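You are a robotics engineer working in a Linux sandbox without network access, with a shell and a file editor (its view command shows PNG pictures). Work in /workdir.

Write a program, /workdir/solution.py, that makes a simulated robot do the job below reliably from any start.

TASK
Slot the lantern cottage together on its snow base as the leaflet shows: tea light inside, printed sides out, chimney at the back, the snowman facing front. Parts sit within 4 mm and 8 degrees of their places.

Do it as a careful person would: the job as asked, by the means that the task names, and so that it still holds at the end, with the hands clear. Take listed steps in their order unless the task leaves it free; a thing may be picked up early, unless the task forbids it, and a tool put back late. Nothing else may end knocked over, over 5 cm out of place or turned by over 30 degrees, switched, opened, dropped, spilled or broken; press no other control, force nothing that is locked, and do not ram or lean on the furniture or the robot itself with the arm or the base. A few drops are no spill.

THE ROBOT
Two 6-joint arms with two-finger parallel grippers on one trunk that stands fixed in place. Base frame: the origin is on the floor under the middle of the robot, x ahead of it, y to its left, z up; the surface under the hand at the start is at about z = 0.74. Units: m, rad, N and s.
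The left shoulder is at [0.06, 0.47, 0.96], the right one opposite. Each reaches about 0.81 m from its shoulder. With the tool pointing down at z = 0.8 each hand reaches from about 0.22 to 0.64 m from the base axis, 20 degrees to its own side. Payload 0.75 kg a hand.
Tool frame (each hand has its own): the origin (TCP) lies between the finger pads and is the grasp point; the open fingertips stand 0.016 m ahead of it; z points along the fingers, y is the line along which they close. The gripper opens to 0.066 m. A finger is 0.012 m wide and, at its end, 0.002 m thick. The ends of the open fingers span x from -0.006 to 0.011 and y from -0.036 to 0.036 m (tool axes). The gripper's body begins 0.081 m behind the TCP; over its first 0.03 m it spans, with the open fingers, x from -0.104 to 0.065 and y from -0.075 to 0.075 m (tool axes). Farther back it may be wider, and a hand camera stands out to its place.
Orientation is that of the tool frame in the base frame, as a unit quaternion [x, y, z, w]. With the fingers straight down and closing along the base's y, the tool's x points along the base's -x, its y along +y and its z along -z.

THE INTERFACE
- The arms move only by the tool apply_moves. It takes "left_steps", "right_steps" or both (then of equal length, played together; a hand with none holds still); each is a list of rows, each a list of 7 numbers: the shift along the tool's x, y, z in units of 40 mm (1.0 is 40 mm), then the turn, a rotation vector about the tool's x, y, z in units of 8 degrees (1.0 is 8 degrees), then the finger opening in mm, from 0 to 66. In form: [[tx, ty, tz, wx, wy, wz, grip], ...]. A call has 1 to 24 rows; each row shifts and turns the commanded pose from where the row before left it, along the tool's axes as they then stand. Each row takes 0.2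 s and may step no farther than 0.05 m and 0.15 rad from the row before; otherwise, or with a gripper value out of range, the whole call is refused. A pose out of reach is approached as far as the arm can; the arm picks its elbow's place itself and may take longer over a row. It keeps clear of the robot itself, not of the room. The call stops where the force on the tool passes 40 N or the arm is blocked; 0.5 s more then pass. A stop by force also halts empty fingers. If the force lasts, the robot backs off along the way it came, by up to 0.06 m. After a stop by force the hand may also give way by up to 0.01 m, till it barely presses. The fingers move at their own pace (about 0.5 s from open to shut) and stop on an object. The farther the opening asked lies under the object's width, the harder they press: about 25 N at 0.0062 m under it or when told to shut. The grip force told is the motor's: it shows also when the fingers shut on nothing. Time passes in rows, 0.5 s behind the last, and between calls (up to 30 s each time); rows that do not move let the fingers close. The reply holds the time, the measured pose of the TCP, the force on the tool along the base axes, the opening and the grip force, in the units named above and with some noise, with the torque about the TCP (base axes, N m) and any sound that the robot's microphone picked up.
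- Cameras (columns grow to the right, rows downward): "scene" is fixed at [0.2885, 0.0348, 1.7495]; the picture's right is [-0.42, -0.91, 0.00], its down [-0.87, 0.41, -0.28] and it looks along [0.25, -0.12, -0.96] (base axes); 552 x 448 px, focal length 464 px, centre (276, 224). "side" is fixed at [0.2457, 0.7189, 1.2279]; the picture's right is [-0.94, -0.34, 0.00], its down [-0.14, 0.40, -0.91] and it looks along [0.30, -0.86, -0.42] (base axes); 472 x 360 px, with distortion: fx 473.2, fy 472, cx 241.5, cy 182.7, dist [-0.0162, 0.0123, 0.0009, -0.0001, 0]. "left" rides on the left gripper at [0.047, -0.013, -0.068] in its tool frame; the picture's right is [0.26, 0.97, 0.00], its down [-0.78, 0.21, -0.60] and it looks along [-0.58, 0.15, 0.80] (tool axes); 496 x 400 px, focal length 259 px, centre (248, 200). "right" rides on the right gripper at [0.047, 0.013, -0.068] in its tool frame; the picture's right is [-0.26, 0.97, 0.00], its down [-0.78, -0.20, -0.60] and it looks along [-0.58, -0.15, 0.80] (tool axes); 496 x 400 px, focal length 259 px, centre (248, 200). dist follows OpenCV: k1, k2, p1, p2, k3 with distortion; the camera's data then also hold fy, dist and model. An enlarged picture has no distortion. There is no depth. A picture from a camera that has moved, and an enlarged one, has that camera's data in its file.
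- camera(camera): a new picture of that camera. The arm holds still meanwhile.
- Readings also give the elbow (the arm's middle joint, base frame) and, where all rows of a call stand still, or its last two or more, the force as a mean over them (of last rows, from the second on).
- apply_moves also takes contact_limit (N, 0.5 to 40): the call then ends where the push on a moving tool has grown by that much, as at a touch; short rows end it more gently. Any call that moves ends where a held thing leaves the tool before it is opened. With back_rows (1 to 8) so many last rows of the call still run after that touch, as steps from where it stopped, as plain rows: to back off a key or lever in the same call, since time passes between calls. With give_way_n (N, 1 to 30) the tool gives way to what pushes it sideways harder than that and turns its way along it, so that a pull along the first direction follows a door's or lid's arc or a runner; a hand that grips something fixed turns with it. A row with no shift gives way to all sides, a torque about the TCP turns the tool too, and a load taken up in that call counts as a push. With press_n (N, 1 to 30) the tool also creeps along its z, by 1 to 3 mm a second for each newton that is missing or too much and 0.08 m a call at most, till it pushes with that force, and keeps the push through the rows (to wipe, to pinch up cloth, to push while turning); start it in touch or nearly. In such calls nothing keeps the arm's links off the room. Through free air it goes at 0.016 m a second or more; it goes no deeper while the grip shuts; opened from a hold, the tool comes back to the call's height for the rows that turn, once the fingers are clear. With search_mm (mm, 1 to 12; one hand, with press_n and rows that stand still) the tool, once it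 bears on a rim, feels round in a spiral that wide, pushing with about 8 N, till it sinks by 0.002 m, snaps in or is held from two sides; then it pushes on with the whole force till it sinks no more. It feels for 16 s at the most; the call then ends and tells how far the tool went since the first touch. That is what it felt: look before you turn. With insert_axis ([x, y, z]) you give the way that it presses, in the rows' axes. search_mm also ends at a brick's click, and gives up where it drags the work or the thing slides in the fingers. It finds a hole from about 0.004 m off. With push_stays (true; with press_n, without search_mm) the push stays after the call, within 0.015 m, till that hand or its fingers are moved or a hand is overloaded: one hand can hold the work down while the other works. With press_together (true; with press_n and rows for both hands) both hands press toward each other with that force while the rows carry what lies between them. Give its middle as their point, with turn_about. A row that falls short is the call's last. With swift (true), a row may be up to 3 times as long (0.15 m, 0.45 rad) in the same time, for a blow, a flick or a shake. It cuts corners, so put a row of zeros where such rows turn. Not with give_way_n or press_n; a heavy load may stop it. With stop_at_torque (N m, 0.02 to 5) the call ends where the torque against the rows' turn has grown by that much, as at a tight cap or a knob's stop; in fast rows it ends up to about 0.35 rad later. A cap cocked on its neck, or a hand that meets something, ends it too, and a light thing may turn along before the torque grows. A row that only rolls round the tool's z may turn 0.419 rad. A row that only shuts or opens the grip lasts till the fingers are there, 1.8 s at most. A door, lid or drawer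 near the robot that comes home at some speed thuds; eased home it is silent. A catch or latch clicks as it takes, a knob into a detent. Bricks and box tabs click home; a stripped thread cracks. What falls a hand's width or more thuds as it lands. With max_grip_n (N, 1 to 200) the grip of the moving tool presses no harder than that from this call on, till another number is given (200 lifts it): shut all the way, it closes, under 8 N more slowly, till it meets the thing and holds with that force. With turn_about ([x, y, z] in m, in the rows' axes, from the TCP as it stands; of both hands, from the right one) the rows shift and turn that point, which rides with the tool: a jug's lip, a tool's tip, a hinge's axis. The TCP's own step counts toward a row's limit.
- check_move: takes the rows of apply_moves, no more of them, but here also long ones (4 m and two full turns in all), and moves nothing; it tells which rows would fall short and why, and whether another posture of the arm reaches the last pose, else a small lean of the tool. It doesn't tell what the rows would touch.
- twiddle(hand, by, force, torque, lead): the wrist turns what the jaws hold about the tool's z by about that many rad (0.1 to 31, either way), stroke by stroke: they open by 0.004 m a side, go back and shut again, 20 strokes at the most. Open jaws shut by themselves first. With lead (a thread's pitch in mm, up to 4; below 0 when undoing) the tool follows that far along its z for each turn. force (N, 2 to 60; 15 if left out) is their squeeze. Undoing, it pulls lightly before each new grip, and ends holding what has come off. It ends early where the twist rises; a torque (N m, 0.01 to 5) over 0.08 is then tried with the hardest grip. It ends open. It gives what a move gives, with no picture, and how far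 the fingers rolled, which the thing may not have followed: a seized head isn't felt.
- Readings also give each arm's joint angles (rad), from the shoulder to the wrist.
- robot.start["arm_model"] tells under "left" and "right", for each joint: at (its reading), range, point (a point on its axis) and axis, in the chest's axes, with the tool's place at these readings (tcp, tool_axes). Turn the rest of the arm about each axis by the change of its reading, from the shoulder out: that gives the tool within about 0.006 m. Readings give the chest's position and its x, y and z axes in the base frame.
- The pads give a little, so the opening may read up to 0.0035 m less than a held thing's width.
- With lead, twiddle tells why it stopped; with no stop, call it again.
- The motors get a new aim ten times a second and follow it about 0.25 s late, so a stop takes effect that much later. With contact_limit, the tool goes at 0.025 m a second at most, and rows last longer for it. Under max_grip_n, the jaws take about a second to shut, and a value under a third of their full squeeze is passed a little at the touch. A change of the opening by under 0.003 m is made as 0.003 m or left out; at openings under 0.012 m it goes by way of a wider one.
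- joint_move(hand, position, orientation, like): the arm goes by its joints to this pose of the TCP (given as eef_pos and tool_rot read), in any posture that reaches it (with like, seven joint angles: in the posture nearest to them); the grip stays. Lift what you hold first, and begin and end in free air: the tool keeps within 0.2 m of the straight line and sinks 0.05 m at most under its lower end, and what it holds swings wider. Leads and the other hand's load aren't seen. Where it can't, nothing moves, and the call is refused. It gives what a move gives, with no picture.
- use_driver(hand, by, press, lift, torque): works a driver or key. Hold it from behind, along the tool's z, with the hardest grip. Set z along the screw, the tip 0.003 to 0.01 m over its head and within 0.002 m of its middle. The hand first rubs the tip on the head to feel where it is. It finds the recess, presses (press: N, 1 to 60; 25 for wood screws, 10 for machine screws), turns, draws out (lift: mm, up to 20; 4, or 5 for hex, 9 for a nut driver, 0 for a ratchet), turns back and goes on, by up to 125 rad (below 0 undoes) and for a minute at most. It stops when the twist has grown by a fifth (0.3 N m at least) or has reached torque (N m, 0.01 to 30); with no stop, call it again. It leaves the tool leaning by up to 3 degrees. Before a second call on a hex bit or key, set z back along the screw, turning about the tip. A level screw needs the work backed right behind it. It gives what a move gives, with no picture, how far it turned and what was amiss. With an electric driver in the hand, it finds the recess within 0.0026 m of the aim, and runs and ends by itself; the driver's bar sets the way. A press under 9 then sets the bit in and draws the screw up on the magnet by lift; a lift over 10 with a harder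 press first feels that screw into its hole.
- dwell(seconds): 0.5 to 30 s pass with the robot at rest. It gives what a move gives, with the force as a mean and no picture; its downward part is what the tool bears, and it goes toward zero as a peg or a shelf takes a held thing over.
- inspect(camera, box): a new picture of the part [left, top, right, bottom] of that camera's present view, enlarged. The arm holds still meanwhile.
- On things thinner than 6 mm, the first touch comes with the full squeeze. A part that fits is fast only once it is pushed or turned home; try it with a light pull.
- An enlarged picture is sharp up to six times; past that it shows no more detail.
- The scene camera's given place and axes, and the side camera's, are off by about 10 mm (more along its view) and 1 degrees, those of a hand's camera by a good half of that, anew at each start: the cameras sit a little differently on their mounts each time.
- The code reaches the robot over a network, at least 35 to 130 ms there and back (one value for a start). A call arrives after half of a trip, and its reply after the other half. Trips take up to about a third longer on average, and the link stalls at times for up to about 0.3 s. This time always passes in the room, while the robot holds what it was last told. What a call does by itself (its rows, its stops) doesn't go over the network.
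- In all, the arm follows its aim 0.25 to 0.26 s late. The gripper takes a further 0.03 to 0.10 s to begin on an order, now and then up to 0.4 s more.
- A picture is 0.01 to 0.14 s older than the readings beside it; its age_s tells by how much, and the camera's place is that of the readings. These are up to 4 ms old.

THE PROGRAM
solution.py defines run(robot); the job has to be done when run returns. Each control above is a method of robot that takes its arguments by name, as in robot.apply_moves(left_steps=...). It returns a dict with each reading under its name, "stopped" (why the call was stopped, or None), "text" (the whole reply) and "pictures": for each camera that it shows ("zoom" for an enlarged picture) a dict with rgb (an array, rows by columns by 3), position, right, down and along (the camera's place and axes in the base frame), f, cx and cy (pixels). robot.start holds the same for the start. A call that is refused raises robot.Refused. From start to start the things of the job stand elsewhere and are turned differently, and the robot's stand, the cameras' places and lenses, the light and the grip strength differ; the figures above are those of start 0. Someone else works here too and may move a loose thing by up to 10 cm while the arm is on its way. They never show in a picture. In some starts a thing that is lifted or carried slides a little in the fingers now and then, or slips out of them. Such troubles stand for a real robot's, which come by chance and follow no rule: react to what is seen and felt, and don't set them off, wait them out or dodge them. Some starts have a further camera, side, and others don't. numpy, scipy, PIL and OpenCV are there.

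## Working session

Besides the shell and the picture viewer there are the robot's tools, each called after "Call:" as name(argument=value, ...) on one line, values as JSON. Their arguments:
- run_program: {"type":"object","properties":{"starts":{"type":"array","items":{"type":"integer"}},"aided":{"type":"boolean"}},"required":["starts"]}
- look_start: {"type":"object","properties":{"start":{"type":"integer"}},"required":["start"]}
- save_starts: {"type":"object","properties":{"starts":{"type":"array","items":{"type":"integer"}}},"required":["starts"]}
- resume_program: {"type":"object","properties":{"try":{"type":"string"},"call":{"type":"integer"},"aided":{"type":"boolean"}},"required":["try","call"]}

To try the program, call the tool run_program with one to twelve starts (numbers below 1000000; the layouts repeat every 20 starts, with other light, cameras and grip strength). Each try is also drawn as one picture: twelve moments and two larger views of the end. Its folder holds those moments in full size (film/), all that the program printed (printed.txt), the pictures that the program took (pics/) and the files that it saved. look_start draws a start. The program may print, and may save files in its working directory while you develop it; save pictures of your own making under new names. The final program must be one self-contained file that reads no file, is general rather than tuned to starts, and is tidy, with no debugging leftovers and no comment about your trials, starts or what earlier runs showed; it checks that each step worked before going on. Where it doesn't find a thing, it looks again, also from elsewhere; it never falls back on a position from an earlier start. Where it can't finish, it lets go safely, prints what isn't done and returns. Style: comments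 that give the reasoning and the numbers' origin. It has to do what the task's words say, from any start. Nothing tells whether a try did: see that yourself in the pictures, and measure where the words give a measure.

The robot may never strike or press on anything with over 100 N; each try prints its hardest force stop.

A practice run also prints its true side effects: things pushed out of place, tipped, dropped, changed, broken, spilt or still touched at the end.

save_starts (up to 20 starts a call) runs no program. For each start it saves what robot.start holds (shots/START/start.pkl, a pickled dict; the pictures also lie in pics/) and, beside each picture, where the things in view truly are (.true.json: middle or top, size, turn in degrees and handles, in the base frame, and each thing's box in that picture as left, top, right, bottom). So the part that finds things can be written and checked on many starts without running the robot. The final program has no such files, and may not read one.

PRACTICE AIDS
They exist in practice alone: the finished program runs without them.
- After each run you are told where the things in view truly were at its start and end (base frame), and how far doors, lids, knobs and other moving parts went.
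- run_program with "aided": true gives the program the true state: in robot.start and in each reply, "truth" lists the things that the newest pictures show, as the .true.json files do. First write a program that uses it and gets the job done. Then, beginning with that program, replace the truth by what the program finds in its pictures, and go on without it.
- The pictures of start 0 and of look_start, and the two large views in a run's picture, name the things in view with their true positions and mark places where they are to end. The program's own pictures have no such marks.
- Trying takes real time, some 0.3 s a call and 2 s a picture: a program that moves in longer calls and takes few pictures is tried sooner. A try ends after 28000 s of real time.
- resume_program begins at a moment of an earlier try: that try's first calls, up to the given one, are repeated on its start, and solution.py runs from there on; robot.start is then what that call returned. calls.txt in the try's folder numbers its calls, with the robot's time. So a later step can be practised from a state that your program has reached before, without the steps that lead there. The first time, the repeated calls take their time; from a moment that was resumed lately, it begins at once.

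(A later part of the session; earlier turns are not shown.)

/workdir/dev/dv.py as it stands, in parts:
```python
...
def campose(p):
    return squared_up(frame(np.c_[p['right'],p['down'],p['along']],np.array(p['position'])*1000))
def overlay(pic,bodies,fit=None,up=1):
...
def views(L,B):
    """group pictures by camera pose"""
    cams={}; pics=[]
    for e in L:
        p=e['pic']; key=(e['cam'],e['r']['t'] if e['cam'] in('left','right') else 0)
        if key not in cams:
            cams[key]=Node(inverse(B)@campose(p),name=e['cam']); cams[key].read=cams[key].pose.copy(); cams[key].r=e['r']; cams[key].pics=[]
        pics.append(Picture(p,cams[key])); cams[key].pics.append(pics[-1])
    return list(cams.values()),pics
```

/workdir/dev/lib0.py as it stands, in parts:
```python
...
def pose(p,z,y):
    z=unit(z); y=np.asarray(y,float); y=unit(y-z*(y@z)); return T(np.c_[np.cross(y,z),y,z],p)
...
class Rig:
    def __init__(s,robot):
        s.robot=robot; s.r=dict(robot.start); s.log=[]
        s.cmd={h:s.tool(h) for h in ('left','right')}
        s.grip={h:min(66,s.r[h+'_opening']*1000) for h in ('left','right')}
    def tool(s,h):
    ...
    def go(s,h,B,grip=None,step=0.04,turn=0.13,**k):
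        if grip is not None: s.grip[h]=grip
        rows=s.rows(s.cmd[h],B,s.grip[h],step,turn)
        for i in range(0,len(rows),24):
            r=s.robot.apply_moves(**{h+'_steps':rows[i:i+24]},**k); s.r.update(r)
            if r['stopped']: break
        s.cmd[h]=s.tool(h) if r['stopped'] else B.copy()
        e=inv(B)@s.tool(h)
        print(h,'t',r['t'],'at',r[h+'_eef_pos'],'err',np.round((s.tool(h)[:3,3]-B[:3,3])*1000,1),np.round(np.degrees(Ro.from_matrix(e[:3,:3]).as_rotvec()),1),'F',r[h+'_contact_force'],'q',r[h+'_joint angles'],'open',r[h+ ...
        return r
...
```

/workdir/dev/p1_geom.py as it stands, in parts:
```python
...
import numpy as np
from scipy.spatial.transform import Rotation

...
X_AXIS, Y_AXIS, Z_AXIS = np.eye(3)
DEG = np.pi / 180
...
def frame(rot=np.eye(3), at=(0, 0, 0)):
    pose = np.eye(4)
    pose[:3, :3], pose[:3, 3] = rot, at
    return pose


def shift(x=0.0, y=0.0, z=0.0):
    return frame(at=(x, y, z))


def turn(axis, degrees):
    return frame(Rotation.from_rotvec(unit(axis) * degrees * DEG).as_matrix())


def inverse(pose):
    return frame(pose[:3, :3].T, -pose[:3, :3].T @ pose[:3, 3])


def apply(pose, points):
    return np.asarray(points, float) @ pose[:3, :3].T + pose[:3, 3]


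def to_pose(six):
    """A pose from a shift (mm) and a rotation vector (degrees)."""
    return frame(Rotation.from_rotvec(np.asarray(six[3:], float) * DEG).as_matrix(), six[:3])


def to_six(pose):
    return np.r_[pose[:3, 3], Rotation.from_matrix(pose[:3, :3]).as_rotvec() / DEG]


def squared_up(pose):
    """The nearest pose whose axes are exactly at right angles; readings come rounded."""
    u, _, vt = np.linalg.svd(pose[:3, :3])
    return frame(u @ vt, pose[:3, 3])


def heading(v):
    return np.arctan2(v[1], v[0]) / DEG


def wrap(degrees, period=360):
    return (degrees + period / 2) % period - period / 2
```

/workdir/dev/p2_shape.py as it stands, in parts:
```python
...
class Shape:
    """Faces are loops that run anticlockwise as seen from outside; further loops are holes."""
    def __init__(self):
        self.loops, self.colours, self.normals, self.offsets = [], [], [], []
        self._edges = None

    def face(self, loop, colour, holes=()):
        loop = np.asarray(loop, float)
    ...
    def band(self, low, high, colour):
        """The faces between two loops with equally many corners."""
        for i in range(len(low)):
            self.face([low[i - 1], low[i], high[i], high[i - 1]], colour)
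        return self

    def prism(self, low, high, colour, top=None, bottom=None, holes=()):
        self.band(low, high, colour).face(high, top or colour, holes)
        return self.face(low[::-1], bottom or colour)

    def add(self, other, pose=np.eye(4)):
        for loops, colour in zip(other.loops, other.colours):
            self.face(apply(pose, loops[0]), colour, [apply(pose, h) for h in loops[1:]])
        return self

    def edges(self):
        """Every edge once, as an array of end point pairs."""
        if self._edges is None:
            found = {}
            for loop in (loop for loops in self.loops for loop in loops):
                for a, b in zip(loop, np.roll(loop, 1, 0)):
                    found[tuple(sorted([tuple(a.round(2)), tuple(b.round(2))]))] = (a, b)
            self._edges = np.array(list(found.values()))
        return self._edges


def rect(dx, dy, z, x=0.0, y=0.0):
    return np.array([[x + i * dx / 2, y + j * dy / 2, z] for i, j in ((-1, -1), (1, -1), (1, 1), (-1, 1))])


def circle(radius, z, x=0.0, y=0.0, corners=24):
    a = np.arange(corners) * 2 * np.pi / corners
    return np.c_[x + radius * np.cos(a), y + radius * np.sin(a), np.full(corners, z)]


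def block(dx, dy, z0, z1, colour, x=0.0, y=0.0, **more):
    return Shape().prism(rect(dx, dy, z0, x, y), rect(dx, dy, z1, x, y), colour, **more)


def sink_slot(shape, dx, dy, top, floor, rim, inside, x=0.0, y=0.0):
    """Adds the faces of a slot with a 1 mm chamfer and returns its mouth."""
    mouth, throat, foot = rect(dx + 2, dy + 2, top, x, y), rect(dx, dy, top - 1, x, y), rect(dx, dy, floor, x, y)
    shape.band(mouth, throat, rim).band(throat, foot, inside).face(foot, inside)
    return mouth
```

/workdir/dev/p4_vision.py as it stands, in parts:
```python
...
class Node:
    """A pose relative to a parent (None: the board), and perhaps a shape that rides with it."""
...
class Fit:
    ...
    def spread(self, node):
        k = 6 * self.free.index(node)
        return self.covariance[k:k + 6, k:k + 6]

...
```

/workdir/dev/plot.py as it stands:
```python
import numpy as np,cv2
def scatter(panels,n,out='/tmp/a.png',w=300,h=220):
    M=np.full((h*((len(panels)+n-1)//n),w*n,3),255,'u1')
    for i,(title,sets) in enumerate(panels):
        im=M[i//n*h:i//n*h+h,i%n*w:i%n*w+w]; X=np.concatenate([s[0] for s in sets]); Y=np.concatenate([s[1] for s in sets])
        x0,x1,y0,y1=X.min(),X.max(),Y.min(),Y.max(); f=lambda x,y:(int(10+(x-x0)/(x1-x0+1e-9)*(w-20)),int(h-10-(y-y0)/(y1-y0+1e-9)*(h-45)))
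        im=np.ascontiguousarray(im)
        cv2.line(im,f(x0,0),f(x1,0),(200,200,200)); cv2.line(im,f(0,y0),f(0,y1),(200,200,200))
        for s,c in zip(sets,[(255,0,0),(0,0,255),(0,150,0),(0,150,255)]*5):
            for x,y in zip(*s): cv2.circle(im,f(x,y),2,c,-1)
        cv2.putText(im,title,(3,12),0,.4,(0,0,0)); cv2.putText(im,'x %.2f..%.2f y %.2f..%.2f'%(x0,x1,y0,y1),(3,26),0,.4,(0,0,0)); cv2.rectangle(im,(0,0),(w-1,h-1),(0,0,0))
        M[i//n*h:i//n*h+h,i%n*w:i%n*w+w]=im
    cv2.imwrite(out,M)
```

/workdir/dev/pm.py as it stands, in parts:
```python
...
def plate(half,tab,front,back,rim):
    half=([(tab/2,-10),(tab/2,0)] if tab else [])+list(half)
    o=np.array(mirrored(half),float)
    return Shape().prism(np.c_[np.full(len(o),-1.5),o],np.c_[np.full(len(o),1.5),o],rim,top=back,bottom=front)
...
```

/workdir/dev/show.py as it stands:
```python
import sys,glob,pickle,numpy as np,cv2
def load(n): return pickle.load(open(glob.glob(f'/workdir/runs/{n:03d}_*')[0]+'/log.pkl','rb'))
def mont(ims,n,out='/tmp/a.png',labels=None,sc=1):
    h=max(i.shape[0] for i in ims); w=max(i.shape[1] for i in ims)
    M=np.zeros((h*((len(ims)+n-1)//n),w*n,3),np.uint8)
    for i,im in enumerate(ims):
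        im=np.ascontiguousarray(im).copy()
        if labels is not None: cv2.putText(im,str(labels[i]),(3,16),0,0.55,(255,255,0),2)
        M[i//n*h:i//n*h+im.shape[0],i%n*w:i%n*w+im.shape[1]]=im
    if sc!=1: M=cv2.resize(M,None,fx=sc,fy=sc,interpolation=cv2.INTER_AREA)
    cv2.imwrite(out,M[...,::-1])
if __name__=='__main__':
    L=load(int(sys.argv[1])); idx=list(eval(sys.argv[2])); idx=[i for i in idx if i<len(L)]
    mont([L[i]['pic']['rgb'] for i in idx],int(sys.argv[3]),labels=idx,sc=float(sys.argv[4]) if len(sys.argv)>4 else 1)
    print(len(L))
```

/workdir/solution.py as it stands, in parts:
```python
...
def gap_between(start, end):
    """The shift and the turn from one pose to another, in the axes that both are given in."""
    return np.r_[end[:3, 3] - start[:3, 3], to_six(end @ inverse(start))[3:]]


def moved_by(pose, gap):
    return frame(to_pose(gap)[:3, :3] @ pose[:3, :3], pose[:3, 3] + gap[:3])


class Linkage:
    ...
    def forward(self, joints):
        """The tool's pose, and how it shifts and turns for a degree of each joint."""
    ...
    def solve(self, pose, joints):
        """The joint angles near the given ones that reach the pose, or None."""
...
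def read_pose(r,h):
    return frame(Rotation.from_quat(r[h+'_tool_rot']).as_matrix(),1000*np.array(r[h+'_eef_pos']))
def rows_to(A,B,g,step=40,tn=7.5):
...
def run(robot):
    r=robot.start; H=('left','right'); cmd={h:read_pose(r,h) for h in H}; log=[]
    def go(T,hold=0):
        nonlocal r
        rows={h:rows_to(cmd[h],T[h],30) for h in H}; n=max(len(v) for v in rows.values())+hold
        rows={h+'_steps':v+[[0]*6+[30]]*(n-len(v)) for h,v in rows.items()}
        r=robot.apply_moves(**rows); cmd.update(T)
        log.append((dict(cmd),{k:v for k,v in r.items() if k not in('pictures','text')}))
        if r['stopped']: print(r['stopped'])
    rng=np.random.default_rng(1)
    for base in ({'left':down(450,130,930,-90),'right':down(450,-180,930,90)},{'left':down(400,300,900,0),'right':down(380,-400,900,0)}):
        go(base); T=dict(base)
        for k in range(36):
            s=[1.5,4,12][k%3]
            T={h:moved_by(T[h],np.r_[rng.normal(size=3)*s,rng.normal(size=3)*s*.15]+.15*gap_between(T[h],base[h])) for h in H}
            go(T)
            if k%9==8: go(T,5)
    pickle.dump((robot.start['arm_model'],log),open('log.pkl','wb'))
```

View /tmp/a.png

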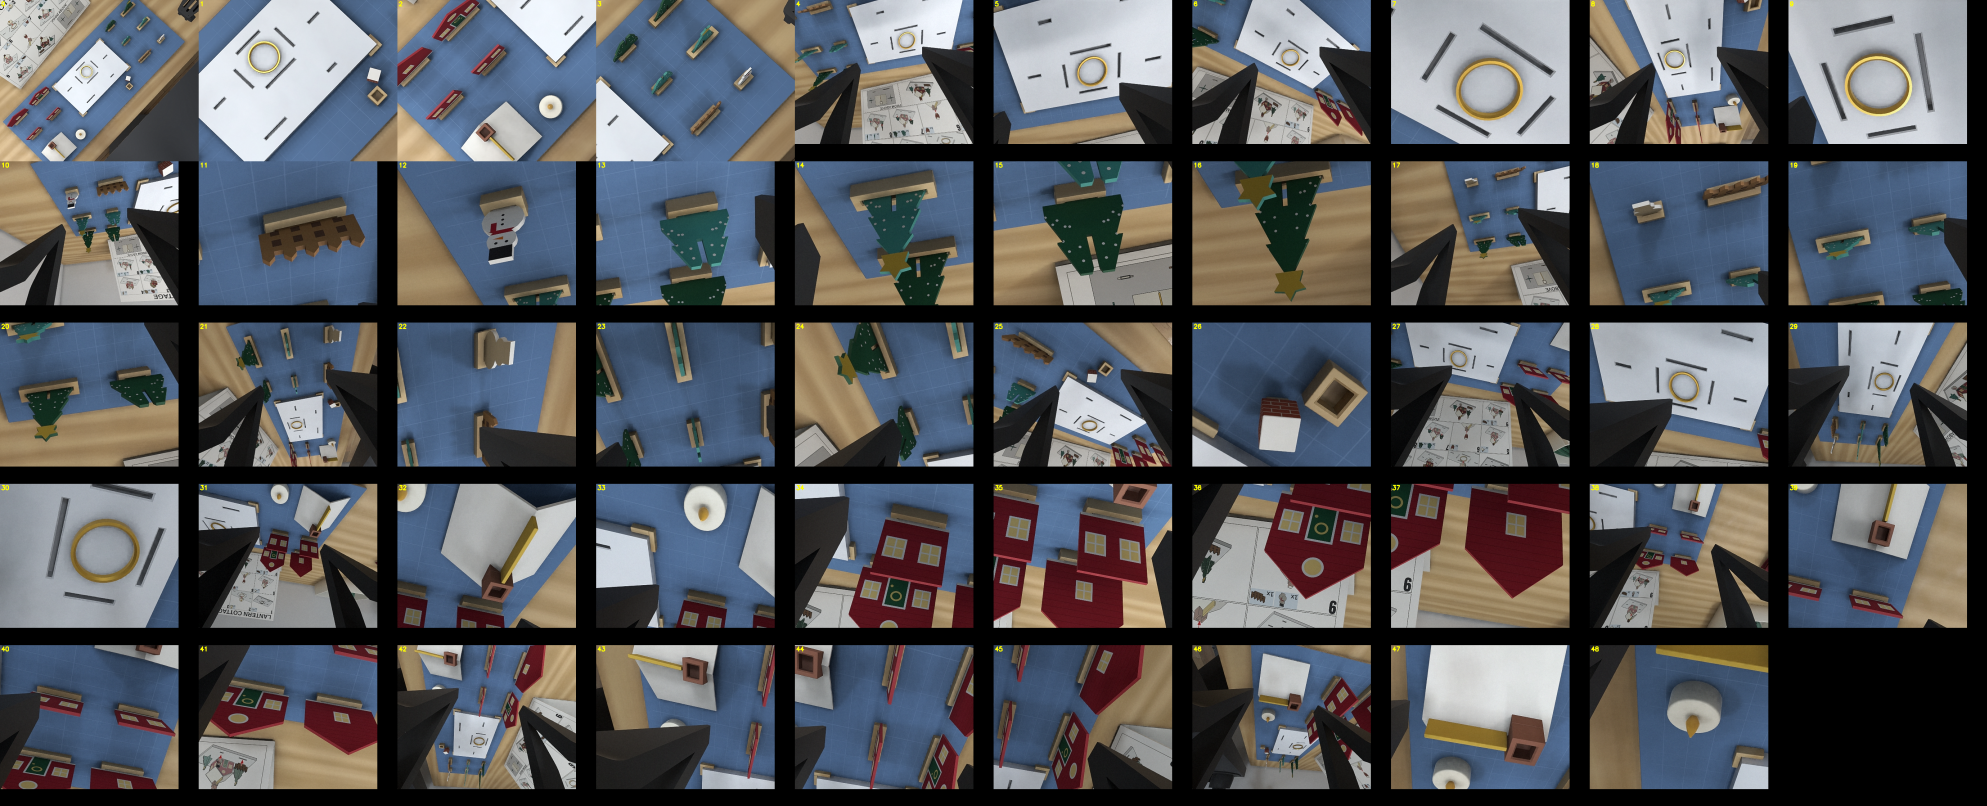

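```bash
cd /workdir; cp dev/p3_model.py dev/old_p3.py; python3 - <<'EOF'
s=open('dev/p2_shape.py').read()
s=s.replace("""        self._edges = None

    def face""","""        self._edges = self._points = None

    def face""")
s=s.replace("""        return self._edges


def rect""","""        return self._edges

    def points(self, pitch=6):
        \"\"\"Points all over the surface, to measure distances with.\"\"\"
        if self._points is None:
            found = []
            for loop in (loops[0] for loops in self.loops):
                middle = loop.mean(0)
                for a, b in zip(loop - middle, np.roll(loop, 1, 0) - middle):
                    along, out = (np.linspace(0, 1, int(d / pitch) + 2) for d in np.linalg.norm([b - a, a], axis=1))
                    found.append((middle + out[:, None, None] * (a + along[:, None] * (b - a))).reshape(-1, 3))
            found = np.concatenate(found)
            self._points = found[np.unique(np.rint(found / (0.7 * pitch)), axis=0, return_index=True)[1]]
        return self._points


def rect""")
open('dev/p2_shape.py','w').write(s)
s=open('dev/p1_geom.py').read()
s=s.replace("from scipy.spatial.transform import Rotation","from scipy.spatial import cKDTree\nfrom scipy.spatial.transform import Rotation")
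open('dev/p1_geom.py','w').write(s)
EOF
cat > dev/p3_model.py <<'EOF'
# ---------------------------------------------------------------------------------------------
# The kit. Sizes and colours are measured from close pictures, places follow the leaflet's plan.
# The board's frame has its origin on the board's top under the middle of the snow base; x runs
# to the back and y to the left. Where the board and the loose things lie is found by looking.
# ---------------------------------------------------------------------------------------------

WHITE, BLUE, GOLD, TAN = (210, 210, 212), (70, 98, 140), (200, 158, 58), (172, 140, 98)
WOOD, DARK, BLACK, SHADE = (185, 152, 105), (85, 85, 88), (36, 36, 36), (90, 70, 48)
RED, GREEN, TEAL, BROWN = (158, 28, 42), (24, 76, 44), (52, 146, 136), (150, 96, 48)
CREAM, FLAME, STAR, CLAY, BRICK = (225, 222, 210), (215, 150, 50), (190, 160, 40), (160, 105, 88), (150, 70, 55)

TABLE_Z, RACK_TOP, BASE_TOP = -10.0, 13.0, 14.0
BOARD_LOW, BOARD_HIGH = np.array([-160.0, -340.0]), np.array([120.0, 340.0])
TAB, SLOT_WIDTH, SLOT_PLAY = 9.0, 3.6, 0.7  # a tab's height; a slot's width and its extra length
RING_X, SOCKET_X, SOCKET_TOP, PEG = 25.0, 24.0, 60.0, 9.5
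CHIMNEY_RACK = (-125.0, -70.0)

# For each plate: its rack (x, y) and the width of what stands in the rack's slot.
RACKS = {"door gable": (80, 180, 56), "back gable": (80, 285, 44), "right wall": (0, 190, 36),
         "left wall": (0, 285, 36), "tall fir foot": (80, -185, 20), "short fir foot": (0, -185, 20),
         "tall fir top": (80, -280, 54), "short fir top": (0, -280, 46), "snowman": (-90, -280, 16),
         "fence": (-90, -190, 40)}

# The base's slots (x, y) and the turn that brings the print, which faces front in the rack, outside.
SLOTS = {"door gable": (-6.5, 0, 0), "back gable": (56.5, 0, 180), "right wall": (25, -40.5, 90),
         "left wall": (25, 40.5, -90), "tall fir foot": (25, 88, 0), "short fir foot": (15, -88, 0),
         "snowman": (-52, -55, 0), "fence": (-55, 60, 0)}

# Half of each plate's outline (y, z) from its shoulder up. A fir's foot has its slit at the top,
# and its top has it at the bottom.
GABLE, WALL = [(42, 0), (42, 61), (0, 96)], [(29, 0), (29, 60)]
OUTLINES = {
    "door gable": GABLE, "back gable": GABLE, "right wall": WALL, "left wall": WALL,
    "tall fir foot": [(27, 0), (27, 9.5), (17.3, 31), (21.6, 31), (11.4, 55), (2.8, 55), (1.8, 54), (1.8, 28)],
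    "short fir foot": [(23, 0), (23, 7), (14.5, 24.4), (18.4, 24.4), (9.8, 43), (2.8, 43), (1.8, 42), (1.8, 21.6)],
    "tall fir top": [(1.8, 29.5), (1.8, 1), (2.8, 0), (27, 0), (27, 10.3), (17.3, 32), (21.6, 32), (10.8, 57.4),
                     (14.6, 57.4), (3.2, 78.8)],
    "short fir top": [(1.8, 23.5), (1.8, 1), (2.8, 0), (23, 0), (23, 8.7), (14.9, 25.4), (18.4, 25.4), (9.4, 45.4),
                      (12.6, 45.4), (3.2, 58.8)],
    "snowman": [(11.2, 0), (11.2, 1), (13.9, 4.8), (15.1, 10.9), (13.8, 17.2), (7.8, 24.2), (10.1, 30.9),
                (9.4, 35.3), (7.6, 37.5), (7.6, 49)],
    "fence": [(32, 0), (32, 27), (28, 31), (24, 27), (24, 22), (18, 22), (18, 27), (14, 31), (10, 27), (10, 22),
              (4, 22), (4, 27), (0, 31)]}
STAR_OUTLINE = [(9.1, 0), (6.5, 7.1), (10.1, 12.2), (3.8, 13.1), (0, 18.2)]


def slab(half, x0, x1, rim, front=None, back=None):
    """A mirrored outline (y, z), drawn out along x."""
    outline = np.array(list(half) + [(-y, z) for y, z in half[::-1] if y], float)
    low, high = (np.c_[np.full(len(outline), x), outline] for x in (x0, x1))
    return Shape().prism(low, high, rim, top=back, bottom=front)


def plate_shape(name):
    """A 3 mm plate. Its origin is the middle of its shoulder, and its print faces -x."""
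    outline, tab = OUTLINES[name], RACKS[name][2] / 2
    colour = GREEN if "tall" in name else TEAL if "short" in name else {"snowman": WHITE, "fence": BROWN}.get(name, RED)
    if name in SLOTS:
        return slab([(tab, -TAB), (tab, 0)] + outline, -1.5, 1.5, colour, back=colour if "fir" in name else TAN)
    star = slab(STAR_OUTLINE, -1.5, 1.5, colour, STAR, STAR)
    return slab(outline, -1.5, 1.5, colour).add(star, shift(z=outline[-1][1]))


def holder(size, hole, z0, z1, floor, colour, x, y):
    """A block with a chamfered hole."""
    shape = Shape()
    mouth = sink_slot(shape, *hole, z1, floor, colour, SHADE, x, y)
    return shape.prism(rect(*size, z0, x, y), rect(*size, z1, x, y), colour, holes=[mouth])


def board_shape():
    shape = block(*(BOARD_HIGH - BOARD_LOW), TABLE_Z, 0, BLUE, *(BOARD_HIGH + BOARD_LOW) / 2)
    for i, j in ((-1, -1), (-1, 1), (1, -1), (1, 1)):  # the corner blocks that hold the base
        shape.add(block(4.2, 22.4, 0, 8.2, TAN, i * 78.1, j * 116))
        shape.add(block(18.2, 4.2, 0, 8.2, TAN, i * 66.9, j * 125.1))
    for x, y, width in RACKS.values():
        shape.add(holder((15.6, width + 13.7), (SLOT_WIDTH, width + SLOT_PLAY), 0, RACK_TOP, 3, TAN, x, y))
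    return shape.add(holder((19.8, 19.8), (11.8, 11.8), 0, RACK_TOP, 3, TAN, *CHIMNEY_RACK))


def base_shape():
    shape, mouths = Shape(), []
    for name, (x, y, yaw) in SLOTS.items():
        size = (SLOT_WIDTH, RACKS[name][2] + SLOT_PLAY)[::-1 if yaw % 180 else 1]
        mouths.append(sink_slot(shape, *size, BASE_TOP, BASE_TOP - 10, (185, 185, 188), DARK, x, y))
    shape.prism(rect(150, 244, 0), rect(150, 244, BASE_TOP), WHITE, holes=mouths)
    ring = [circle(r, BASE_TOP + z, RING_X) for r, z in ((22.4, 0), (22.4, 4.5), (19.5, 4.5), (19, 4), (19, 0))]
    for outer, inner in zip(ring, ring[1:]):
        shape.band(outer, inner, GOLD)
    return shape


def roof_shape():
    """Its origin lies midway between the eaves, and its ridge runs along x, to the chimney's socket."""
    shape = slab([(0, 41.9), (50, 0), (50, 4.2), (0, 45.8)], -40, 40, WHITE)
    shape.add(block(49, 3, 43, 59.7, GOLD, -11.5))
    return shape.add(holder((19.8, 19.8), (11.8, 11.8), 34, SOCKET_TOP, SOCKET_TOP - 11, CLAY, SOCKET_X, 0))


def tea_light_shape():
    shape = Shape().prism(circle(18, 0), circle(18, 17), CREAM)
    flame = [circle(r, z, corners=8) for r, z in ((2.5, 17), (4.7, 22), (3.5, 28), (0.5, 34))]
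    for low, high in zip(flame, flame[1:]):
        shape.band(low, high, FLAME)
    return shape


def chimney_shape():
    """Its origin is where the peg leaves the body."""
    return block(16, 16, 0, 29 - PEG, BRICK, top=WHITE).add(block(11, 11, -PEG, 0, TAN))


# The gripper, in the tool's frame. A finger is given by its sections: z, the range of x, how far
# its inner face recedes on the -x side, and its thickness.
FINGERTIP = 16.0
FINGER = [(16, -5, 5, 0, 1.6), (-14, -15.8, 10.6, 3, 15.4), (-30, -21, 15, 4.5, 23), (-40, -25, 21, 5.5, 26),
          (-62, -32, 21, 7.7, 26)]


def finger_shape(sign, sections):
    loops = [np.array([[x0, sign * y, z], [x1, sign * y / 6, z], [x1, sign * t, z], [x0, sign * t, z]])[::sign]
             for z, x0, x1, y, t in sections]
    shape = Shape().face(loops[0], BLACK).face(loops[-1][::-1], BLACK)
    for high, low in zip(loops, loops[1:]):
        shape.band(low, high, BLACK)
    return shape


def wrist_shape():
    """The finger rail, the housing on one side of it and the camera on the other."""
    shape = block(60, 150, -125, -81, BLACK, -5).add(block(104, 64, -140, -81, BLACK, -52))
    return shape.add(block(40, 64, -110, -56, BLACK, 45))


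EOF
cat > dev/p6_arm.py <<'EOF'
# ---------------------------------------------------------------------------------------------
# Where the hands truly are. The readings are off by some millimetres and degrees, smoothly with
# the posture, so a Kalman filter learns an error for each joint along with the board's pose.
# ---------------------------------------------------------------------------------------------

def adjoint(pose):
    """Carries a small shift and turn from a pose's own axes into those it is given in."""
    rot, out = pose[:3, :3], np.zeros((6, 6))
    out[:3, :3] = out[3:, 3:] = rot
    out[:3, 3:] = np.cross(pose[:3, 3], rot.T).T * DEG
    return out


class Reckoner:
    """The state: the board's pose, then for each arm six joint errors and the tool's offset."""

    def __init__(self, board):
        self.board = board
        self.errors, self.offsets = [np.zeros(6), np.zeros(6)], [np.eye(4), np.eye(4)]
        self.seen_at = [None, None]
        self.cov = np.diag(np.square([15, 15, 8, 0.4, 0.4, 2] + [1, 1, 1.5, 2, 2, 2, 2, 2, 2, 1, 1, 1] * 2))

    def hand_at(self, arm, joints):
        """The hand's pose on the board when the joints read so."""
        return inverse(self.board) @ arm.link.forward(joints + self.errors[arm.index])[0] @ self.offsets[arm.index]

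    def joints_for(self, arm, pose, near):
        """What the joints must read for the hand to have this pose on the board, or None."""
        errors = self.errors[arm.index]
        joints = arm.link.solve(self.board @ pose @ inverse(self.offsets[arm.index]), near + errors)
        return None if joints is None else joints - errors

    def expect(self, arm):
        """How the hand's pose depends on the state, the state's spread here, and the pose's spread."""
        first, last = 6 + 12 * arm.index, self.seen_at[arm.index]
        cov = self.cov.copy()
        if last is not None:  # the errors change by about a hundredth of the joints' travel
            drift = min(0.008 * np.linalg.norm(arm.joints - last), 0.5) * np.array([0.3, 0.5, 0.7, 1, 1, 1])
            cov[first:first + 6, first:first + 6] += np.diag(drift ** 2)
        tool, slopes = arm.link.forward(arm.joints)
        rows = np.zeros((6, len(cov)))
        rows[:, :6] = -adjoint(inverse(arm.hand.pose))
        rows[:, first:first + 6] = np.kron(np.eye(2), tool[:3, :3].T) @ slopes
        rows[:, first + 6:first + 12] = np.eye(6)
        return rows, cov, rows @ cov @ rows.T + np.diag(np.square([0.4, 0.4, 0.4, 0.1, 0.1, 0.1]))

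    def learn(self, arm, expectation, change, spread):
        """Takes over what a fit found: a change of the hand's pose, and the spread that is left."""
        rows, cov, before = expectation
        gain = cov @ rows.T @ np.linalg.inv(before)
        step = (gain @ change).reshape(-1, 6)
        self.cov = cov - gain @ (before - spread) @ gain.T
        self.board = self.board @ to_pose(step[0])
        for k in (0, 1):
            self.errors[k] = self.errors[k] + step[1 + 2 * k]
            self.offsets[k] = self.offsets[k] @ to_pose(step[2 + 2 * k])
        self.seen_at[arm.index] = arm.joints.copy()

    def doubt_board(self, mm, degrees):
        self.cov[:6, :6] += np.diag(np.square([mm, mm, 0, 0, 0, degrees]))


# ---------------------------------------------------------------------------------------------
# Moving. Friction lets each joint rest anywhere in a band around its aim, so the aim is set
# ahead by half that band in the direction in which the joint is to go.
# ---------------------------------------------------------------------------------------------

FRICTION = np.array([0.2, 0.78, 0.55, 0.2, 0.3, 0.3])  # half the band, degrees, from the readings
STRETCH = 592.0  # shoulder to wrist: 606 mm with a straight elbow, less a margin for the errors


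class Trouble(Exception):
    """Something didn't work; the step may be tried afresh."""


def read_pose(readings, side):
    rot = Rotation.from_quat(readings[side + "_tool_rot"]).as_matrix()
    return frame(rot, 1000 * np.array(readings[side + "_eef_pos"]))


def camera_pose(data):
    return squared_up(frame(np.c_[data["right"], data["down"], data["along"]], 1000 * np.array(data["position"])))


def eased(rows):
    """Shares of a way, from 0 to 1, that start and end slowly: the joints then don't overshoot."""
    t = np.linspace(0, 1, rows + 1)
    return t * t * (3 - 2 * t)


def rows_for(gap, pace):
    """How many eased rows keep a move under pace (mm a row) and under 6.5 degrees a row."""
    return max(2, int(np.ceil(1.5 * max(np.linalg.norm(gap[:3]) / pace, np.linalg.norm(gap[3:]) / 6.5))))


class Arm:
    def __init__(self, rig, side):
        start = rig.robot.start
        self.rig, self.side, self.index = rig, side, ("left", "right").index(side)
        chest = squared_up(frame(np.array(start["chest axes"]).T, 1000 * np.array(start["chest position"])))
        self.link = Linkage(start["arm_model"][side], chest)
        self.aim = read_pose(start, side)  # the commanded pose, from which the next row starts
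        self.sag = np.array([0, -0.5, 0, 0, 0, 0])  # the middle of the friction band; it is learnt
        self.grip = 66.0
        self.hand = Node(name=side + " hand")
        self.camera = Node(inverse(self.aim) @ camera_pose(start["pictures"][side]), self.hand)
        self.tips = [Node(parent=self.hand, shape=finger_shape(s, FINGER[:2]), sharp=False) for s in (1, -1)]
        self.roots = [Node(parent=tip, shape=finger_shape(s, FINGER[1:]), sharp=False)
                      for s, tip in zip((1, -1), self.tips)]
        self.wrist = Node(parent=self.hand, shape=wrist_shape(), sharp=False)
        self.update(start)

    def update(self, readings):
        self.reading = read_pose(readings, self.side)
        coarse = np.array(readings[self.side + "_joint angles"])[self.link.used] / DEG
        fine = self.link.solve(self.reading, coarse)  # the tool's pose is told with more digits
        self.joints = coarse if fine is None or np.abs(fine - coarse).max() > 1 else fine
        self.opening = 1000 * readings[self.side + "_opening"]
        self.force = np.array(readings[self.side + "_contact_force"])
        for sign, tip in zip((1, -1), self.tips):
            tip.pose = shift(y=sign * self.opening / 2)
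        self.hand.pose = self.rig.reckoner.hand_at(self, self.joints)

    def posture(self, pose):
        """The joints for a pose on the board with the elbow up and the wrist unflipped, or None."""
        world = self.rig.reckoner.board @ pose
        reach = apply(world, [0, 0, -200]) - self.link.shoulder  # to the wrist's centre
        if not 200 < np.linalg.norm(reach) < STRETCH:
            return None
        guess = np.array([heading(reach) * self.link.axes[0, 2], 25, 75, 0, 80, 0])
        guess[5] = min(range(-150, 151, 60), key=lambda roll: np.linalg.norm(
            gap_between(self.link.forward(np.r_[guess[:5], roll])[0], world)[3:]))
        joints = self.rig.reckoner.joints_for(self, pose, guess)
        if joints is None:
            return None
        joints[5] = wrap(joints[5])
        low, high = self.link.limits.T
        return joints if joints[4] > 20 and (joints > low + 5).all() and (joints < high - 5).all() else None

    def line(self, goal, pace=20, start=None):
        """The joints along a straight way to a pose on the board."""
        path = [self.joints if start is None else start]
        begin = self.rig.reckoner.hand_at(self, path[0])
        gap = gap_between(begin, goal)
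        for share in eased(rows_for(gap, pace))[1:]:
            path.append(self.rig.reckoner.joints_for(self, moved_by(begin, gap * share), path[-1]))
            if path[-1] is None:
                raise Trouble(f"the {self.side} arm can't reach")
        return path

    def swing(self, start, end, pace=30):
        """The joints along an even way between two postures."""
        poses = [self.link.forward(start + (end - start) * s)[0] for s in np.linspace(0, 1, 9)]
        longest = np.max([np.abs(gap_between(a, b)) for a, b in zip(poses, poses[1:])], 0)
        return [start + (end - start) * s for s in eased(rows_for(8 * longest, pace))]

    def aims_along(self, path):
        """The poses to command for a path. The first only takes up the friction."""
        ways = np.diff(path, axis=0)
        self.ways = np.sign(ways) * (np.abs(ways).sum(0) > 0.03)
        leads = self.sag + FRICTION * np.r_[self.ways[:1], self.ways]
        return [self.link.forward(joints + lead)[0] for joints, lead in zip(path, leads)]

    def rows_to(self, aims):
        """The rows that lead the commanded pose through the aims."""
        rows = []
        for aim in aims:
            gap = gap_between(self.aim, aim)
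            parts = int(max(np.linalg.norm(gap[:3]) / 48, np.linalg.norm(gap[3:]) / 8.3)) + 1
            for _ in range(parts):
                after = moved_by(self.aim, gap / parts)
                rows.append([*(to_six(inverse(self.aim) @ after) / [40, 40, 40, 8, 8, 8]).tolist(), self.grip])
                self.aim = after
        return rows

    def lag(self):
        return np.linalg.lstsq(self.link.forward(self.joints)[1], gap_between(self.reading, self.aim), rcond=1e-3)[0]

    def follow(self, path, free=True):
        """Runs a path. In free air the joints' lag afterwards tells where their friction bands lie."""
        self.rig.play({self: self.rows_to(self.aims_along(path))})
        if free:
            lag, ways = self.lag(), self.ways[-1]
            moved = (self.joints - path[max(len(path) - 6, 0)]) * ways > 0.15
            self.sag = np.where(moved, 0.4 * self.sag + 0.6 * (lag - FRICTION * ways), self.sag)
            self.sag = np.clip(self.sag, lag - FRICTION, lag + FRICTION)

    def set_grip(self, opening):
        self.grip = float(opening)
        self.rig.play({self: self.rows_to([self.aim] * 2)})

    def settle(self, point, goal, slack, tries=5):
        """Brings a frame that rides on the hand to a goal, within slack (mm and degrees, board axes).

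        The wrist's joints are tried first: they have the shortest levers, so the finest steps.
        """
        slack = np.asarray(slack, float)
        for _ in range(tries):
            now = self.hand.pose @ point
            gap = gap_between(now, goal) / slack
            if np.abs(gap).max() < 1:
                return True
            slopes = np.array([gap_between(now, self.rig.reckoner.hand_at(self, self.joints + 0.1 * e) @ point)
                               for e in np.eye(6)]).T / (0.1 * slack[:, None])
            for used in ([3, 4, 5], [0, 3, 4, 5], [1, 3, 4, 5], [0, 1, 3, 4, 5], [0, 1, 2, 3, 4, 5]):
                step = np.zeros(6)
                step[used] = np.linalg.solve(slopes[:, used].T @ slopes[:, used] + np.eye(len(used)) * 0.02,
                                             slopes[:, used].T @ gap)
                if np.abs(gap - slopes @ step).max() < 0.6:
                    break
            self.follow([self.joints + step * share for share in eased(3)])
        return np.abs(gap_between(self.hand.pose @ point, goal) / slack).max() < 1


class Rig:
    """The robot's calls, with the arms' state kept up to date."""

    def __init__(self, robot, board):
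        self.robot, self.reckoner = robot, Reckoner(board)
        self.arms = self.left, self.right = Arm(self, "left"), Arm(self, "right")

    def note(self, reply):
        for arm in self.arms:
            arm.update(reply)
        return reply

    def play(self, rows):
        longest = max(len(own) for own in rows.values())
        steps = {arm.side + "_steps": own + [[0.0] * 6 + [arm.grip]] * (longest - len(own)) for arm, own in rows.items()}
        calls = -(-longest // 24)
        for chunk in np.array_split(np.arange(longest), calls):
            reply = self.note(self.robot.apply_moves(**{key: own[chunk[0]:chunk[-1] + 1] for key, own in steps.items()}))
            if reply["stopped"]:
                for arm in rows:
                    arm.aim = arm.reading
                raise Trouble(f"the move was stopped: {reply['stopped']}")


EOF
sed -i 's/p\[1-5\]_/p[1-6]_/' dev/dv.py
cat > dev/e3.py <<'EOF'
import pickle
np.set_printoptions(precision=2,suppress=True,linewidth=170)
def down(x,y,z,yaw): return shift(x,y,z)@turn(Z_AXIS,yaw)@turn(Y_AXIS,180)
def run(robot):
    rig=Rig(robot,shift(420,0,750)); rng=np.random.default_rng(0); pt=shift(z=80); log=[]
    n=[0]; play=rig.play
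    def counted(rows): n[0]+=1; play(rows)
    rig.play=counted
    for arm,sg in((rig.left,1),(rig.right,-1)):
        for k in range(8):
            G=down(rng.uniform(-60,40),sg*rng.uniform(110,300),190,rng.choice([-90,0,90]))
            q=arm.posture(G)
            if q is None: print('no',G[:3,3]); continue
            arm.follow(arm.swing(arm.joints,q)); e0=gap_between(arm.hand.pose@pt,G@pt)
            G=shift(z=-30)@G; arm.follow(arm.line(G,8)); e1=gap_between(arm.hand.pose@pt,G@pt)
            n[0]=0; ok=arm.settle(pt,G@pt,[.4,.4,1.2,1,1,1]); e2=gap_between(arm.hand.pose@pt,G@pt); c=n[0]
            G=shift(z=-4)@arm.hand.pose; arm.follow(arm.line(G,1.5)); e3=gap_between(arm.hand.pose@pt,G@pt)
            G=shift(z=-8)@arm.hand.pose; arm.follow(arm.line(G,3)); e4=gap_between(arm.hand.pose@pt,G@pt)
            G=shift(z=14)@arm.hand.pose; arm.follow(arm.line(G,4)); e5=gap_between(arm.hand.pose@pt,G@pt)
            print(e0[:3],e1[:3],c,ok,e2[:3],e3[:3],e4[:3],e5[:3],arm.sag)
        arm.follow(arm.swing(arm.joints,arm.posture(down(-80,sg*400,260,0))))
EOF
cat dev/p[1-6]_*.py dev/e3.py > solution.py; python3 -c "import solution"
```

```text
(no output)
```

Call:
run_program(starts=[1])

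```text
start 1: the program ran to its end; ended at 300 s after 154 calls; force stops 0; side effects: none; picture: runs/012_start1/film.png
truly, at the start (base frame, m): back gable middle [0.5, 0.245, 0.807], turned -90.0 degrees; door gable middle [0.5, 0.14, 0.807], turned -90.0 degrees; side wall middle [0.42, 0.245, 0.788], turned -90.0 degrees; side wall middle [0.42, 0.15, 0.788], turned -90.0 degrees; tall fir foot middle [0.5, -0.225, 0.786], turned -90.0 degrees; tall fir top middle [0.5, -0.32, 0.801], turned -90.0 degrees; short fir foot middle [0.42, -0.225, 0.78], turned -90.0 degrees; short fir top middle [0.42, -0.32, 0.791], turned -90.0 degrees; picket fence middle [0.33, -0.23, 0.774], turned -90.0 degrees; snowman middle [0.33, -0.32, 0.783], turned -90.0 degrees; battery tea light middle [0.302, 0.137, 0.767], turned -130.0 degrees; snowy roof middle [0.32, 0.23, 0.78], turned -90.0 degrees; chimney middle [0.317, -0.126, 0.764], turned 28.0 degrees; snow base middle [0.42, -0.04, 0.759], turned -90.0 degrees; blue project board middle [0.4, -0.04, 0.751], turned -90.0 degrees; leaflet middle [0.697, -0.025, 0.873], turned -84.0 degrees
truly, at the end (base frame, m): back gable middle [0.5, 0.245, 0.807], turned -90.0 degrees; door gable middle [0.5, 0.14, 0.807], turned -90.0 degrees; side wall middle [0.42, 0.245, 0.788], turned -90.0 degrees; side wall middle [0.42, 0.15, 0.788], turned -90.0 degrees; tall fir foot middle [0.5, -0.225, 0.786], turned -90.0 degrees; tall fir top middle [0.5, -0.32, 0.801], turned -90.0 degrees; short fir foot middle [0.42, -0.225, 0.78], turned -90.0 degrees; short fir top middle [0.42, -0.32, 0.791], turned -90.0 degrees; picket fence middle [0.33, -0.23, 0.774], turned -90.0 degrees; snowman middle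 [0.33, -0.32, 0.783], turned -90.0 degrees; battery tea light middle [0.302, 0.137, 0.767], turned -130.0 degrees; snowy roof middle [0.32, 0.23, 0.78], turned -90.0 degrees; chimney middle [0.317, -0.126, 0.764], turned 28.0 degrees; folded red t-shirt middle [0.395, 0.655, 0.771], turned -89.0 degrees; folded red t-shirt middle [0.405, 0.659, 0.75], turned -91.0 degrees; snow base middle [0.42, -0.04, 0.759], turned -90.0 degrees
ue [ 0.1   0.29 -0.2 ] [-0.1  0.6 -0.2] [-0.  -0.  -0.5] [ 1.33 -0.5   0.4 ] [ 0.06 -0.37  0.05 -0.12 -0.3  -0.05]
[-0.94  0.21 -1.21] [0.28 0.82 0.7 ] 1 True [ 0.27 -0.02  0.8 ] [ 0.59 -0.59  0.3 ] [0.1 0.1 0.3] [ 0.11  0.71 -2.  ] [ 0.12  0.08 -0.16 -0.34  0.02  0.01]
[ 1.08 -0.04  1.59] [-0.12  0.93  1.3 ] 5 False [-2.33 -1.02  0.09] [ 1.41 -0.89  2.3 ] [ 0.04 -0.14 -0.2 ] [ 1.01 -0.71  0.7 ] [ 0.1  -0.34  0.08 -0.5  -0.19  0.38]
[-0.88  0.63 -0.8 ] [ 0.05 -0.28  1.4 ] 5 False [-0.92  1.82 -1.9 ] [-0.21  0.71  0.5 ] [-0.1 -0.1 -0.1] [-0.94  0.44 -1.41] [ 0.11 -0.13 -0.05 -0.61  0.    0.41]
[-1.95 -2.04  1.39] [2.45 2.32 0.3 ] 5 False [ 0.03 -0.62  0.3 ] [ 0.3 -0.2  1. ] [ 0.1 -0.2  0.3] [ 0.62 -0.32  1.2 ] [ 0.02 -0.8   0.64 -0.24 -0.54  0.23]
[-0.31  0.43 -2.21] [1.17 0.12 1.5 ] 5 False [-0.81 -0.75  0.5 ] [ 1.  -0.7  2. ] [ 0.4 -0.3  0.6] [-1.   -0.23 -2.1 ] [ 0.03 -0.22  0.2  -0.62 -0.01  0.39]
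[-0.75 -0.36 -1.4 ] [ 1.11 -0.76  3.8 ] 5 True [ 0.03 -0.11  0.1 ] [ 0.95 -0.95  1.7 ] [0.09 0.21 0.  ] [ 0.51 -0.41 -1.8 ] [ 0.07 -0.22  0.2  -0.55 -0.22  0.42]
[ 0.09 -0.71  1.2 ] [-0.45  0.73  1.1 ] 3 True [-0.25 -0.13 -0.8 ] [-0.72  0.4  -0.6 ] [ 0.46 -0.2   0.5 ] [ 0.26  0.66 -1.1 ] [ 0.12 -0.36  0.27 -0.27 -0.2   0.13]
[-1.61 -3.38 -0.9 ] [0.41 3.84 1.  ] 5 False [0.08 0.69 0.4 ] [-1.2 -1.1 -0.1] [-0.31 -0.21  0.2 ] [-0.21 -0.21 -1.5 ] [-0.   -0.56  0.33  0.34 -0.3  -0.29]
[ 3.7   0.95 -0.5 ] [-0.53 -1.15  1.  ] 5 False [ 0.61  1.02 -0.9 ] [-0.1 -0.1  0.6] [-0.2 -0.4 -0.2] [-1.73 -1.03 -1.7 ] [-0.01 -0.45  0.26  0.26 -0.25 -0.23]
[ 0.52 -1.95 -1.6 ] [0.62 2.26 1.3 ] 4 True [ 0.05 -0.21 -0.8 ] [0.4 0.4 1.3] [1.1 0.6 0.1] [-1.69 -1.09 -2.6 ] [ 0.06 -0.28  0.23  0.07 -0.29 -0.24]
[ 0.54 -0.77  0.8 ] [0.75 0.14 1.6 ] 1 True [-0.29 -0.4  -0.3 ] [0.6 0.3 0.7] [0.11 0.09 0.1 ] [-1.54 -1.11 -2.4 ] [-0.18 -0.27  0.09  0.15 -0.03 -0.22]
[-0.68  0.71  0.6 ] [0.8  1.23 1.2 ] 5 False [ 1.02 -1.12  0.4 ] [-0.51 -0.01  1.  ] [ 0.  -0.7 -1. ] [-0.7 -0.6 -1.7] [-0.02 -0.57  0.31  0.33 -0.39 -0.19]
[1.89 2.4  1.  ] [-0.65 -0.94  0.7 ] 4 True [ 0.26 -0.18  0.6 ] [-0.45 -0.55 -0.3 ] [ 0.  -0.2 -0.2] [-1.2 -1.1 -1.6] [ 0.11 -0.61  0.29  0.2  -0.19 -0.27]
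[ 1.7   0.19 -0.9 ] [-0.28 -0.41  1.3 ] 5 False [-1.1   0.22 -0.2 ] [ 0.4  -0.73 -0.4 ] [ 0.13 -0.1   0.5 ] [-0.51 -1.11 -1.5 ] [-0.03 -0.51  0.32  0.49 -0.06 -0.38]
[ 0.29 -0.79  0.5 ] [2.08 1.17 2.9 ] 5 False [-0.8   0.35 -1.2 ] [-0.27  0.    0.6 ] [ 0.1 -0.2  1.3] [-1.14 -1.47 -1.7 ] [-0.13 -0.63  0.33  0.4   0.03 -0.37]
```

```bash
cd /workdir; cat > dev/e3.py <<'EOF'
import pickle
np.set_printoptions(precision=2,suppress=True,linewidth=170)
def down(x,y,z,yaw): return shift(x,y,z)@turn(Z_AXIS,yaw)@turn(Y_AXIS,180)
def run(robot):
    rig=Rig(robot,shift(420,0,750)); log=[]; arm=rig.right
    arm.follow(arm.swing(arm.joints,arm.posture(down(0,-150,170,90))))
    raw=[]
    note=rig.note
    def keep(r): raw.append(r['right_joint angles']); return note(r)
    rig.note=keep
    q0=arm.joints+arm.sag
    # triangle sweeps of the aim, all joints at once
    amp=np.array([.6,1.3,1.0,.8,.8,.8])
    for s in np.r_[np.linspace(0,1,7),np.linspace(1,-1,21)[1:],np.linspace(-1,1,21)[1:],np.linspace(1,0,6)[1:]]:
        rig.play({arm:arm.rows_to([arm.link.forward(q0+amp*s)[0]]*2)}); log.append((amp*s,arm.joints-q0,np.array(raw[-1])[arm.link.used]))
    for k in range(4):
        rig.play({arm:arm.rows_to([arm.aim]*8)}); log.append((amp*0,arm.joints-q0,np.array(raw[-1])[arm.link.used]))
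    pickle.dump(log,open('log.pkl','wb'))
EOF
cat dev/p[1-6]_*.py dev/e3.py > solution.py; python3 -c "import solution"
```

```text
(no output)
```

Call:
run_program(starts=[1])

```text
start 1: the program ran to its end; ended at 65 s after 57 calls; force stops 0; side effects: none; picture: runs/013_start1/film.png
truly, at the start (base frame, m): back gable middle [0.5, 0.245, 0.807], turned -90.0 degrees; door gable middle [0.5, 0.14, 0.807], turned -90.0 degrees; side wall middle [0.42, 0.245, 0.788], turned -90.0 degrees; side wall middle [0.42, 0.15, 0.788], turned -90.0 degrees; tall fir foot middle [0.5, -0.225, 0.786], turned -90.0 degrees; tall fir top middle [0.5, -0.32, 0.801], turned -90.0 degrees; short fir foot middle [0.42, -0.225, 0.78], turned -90.0 degrees; short fir top middle [0.42, -0.32, 0.791], turned -90.0 degrees; picket fence middle [0.33, -0.23, 0.774], turned -90.0 degrees; snowman middle [0.33, -0.32, 0.783], turned -90.0 degrees; battery tea light middle [0.302, 0.137, 0.767], turned -130.0 degrees; snowy roof middle [0.32, 0.23, 0.78], turned -90.0 degrees; chimney middle [0.317, -0.126, 0.764], turned 28.0 degrees; snow base middle [0.42, -0.04, 0.759], turned -90.0 degrees; blue project board middle [0.4, -0.04, 0.751], turned -90.0 degrees; leaflet middle [0.697, -0.025, 0.873], turned -84.0 degrees
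truly, at the end (base frame, m): back gable middle [0.5, 0.245, 0.807], turned -90.0 degrees; door gable middle [0.5, 0.14, 0.807], turned -90.0 degrees; side wall middle [0.42, 0.245, 0.788], turned -90.0 degrees; side wall middle [0.42, 0.15, 0.788], turned -90.0 degrees; tall fir foot middle [0.5, -0.225, 0.786], turned -90.0 degrees; tall fir top middle [0.5, -0.32, 0.801], turned -90.0 degrees; short fir foot middle [0.42, -0.225, 0.78], turned -90.0 degrees; short fir top middle [0.42, -0.32, 0.791], turned -90.0 degrees; picket fence middle [0.33, -0.23, 0.774], turned -90.0 degrees; snowman middle [0.33, -0.32, 0.783], turned -90.0 degrees; battery tea light middle [0.302, 0.137, 0.767], turned -130.0 degrees; snowy roof middle [0.32, 0.23, 0.78], turned -90.0 degrees; chimney middle [0.317, -0.126, 0.764], turned 28.0 degrees; snow base middle [0.42, -0.04, 0.759], turned -90.0 degrees; blue project board middle [0.4, -0.04, 0.751], turned -90.0 degrees; leaflet middle [0.697, -0.025, 0.873], turned -84.0 degrees
```

```bash
cd /workdir; cat > /tmp/t.py <<'EOF'
exec(open('/workdir/dev/dv.py').read())
from plot import scatter
L=load(13); A=np.array([l[0] for l in L]); Q=np.array([l[1] for l in L]); R=np.array([l[2] for l in L])/DEG
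sl=[slice(0,7),slice(7,27),slice(27,47),slice(47,None)]
scatter([(f'j{j}',[(A[s,j],Q[s,j]) for s in sl]) for j in range(6)]+[(f'raw j{j}',[(A[s,j],R[s,j]-R[0,j]) for s in sl]) for j in range(6)],6,w=310,h=330)
print(Q[-6:])
EOF
python3 /tmp/t.py
```

```text
[[ 0.21  1.08  0.31 -0.    0.36  0.28]
 [ 0.19  1.08 -0.11 -0.22  0.42  0.15]
 [ 0.16  1.02 -0.09 -0.22  0.35  0.12]
 [ 0.2   0.95 -0.08 -0.33  0.28  0.19]
 [ 0.16  0.95 -0.17 -0.2   0.27  0.12]
 [ 0.15  0.89 -0.15 -0.2   0.2   0.27]]
```

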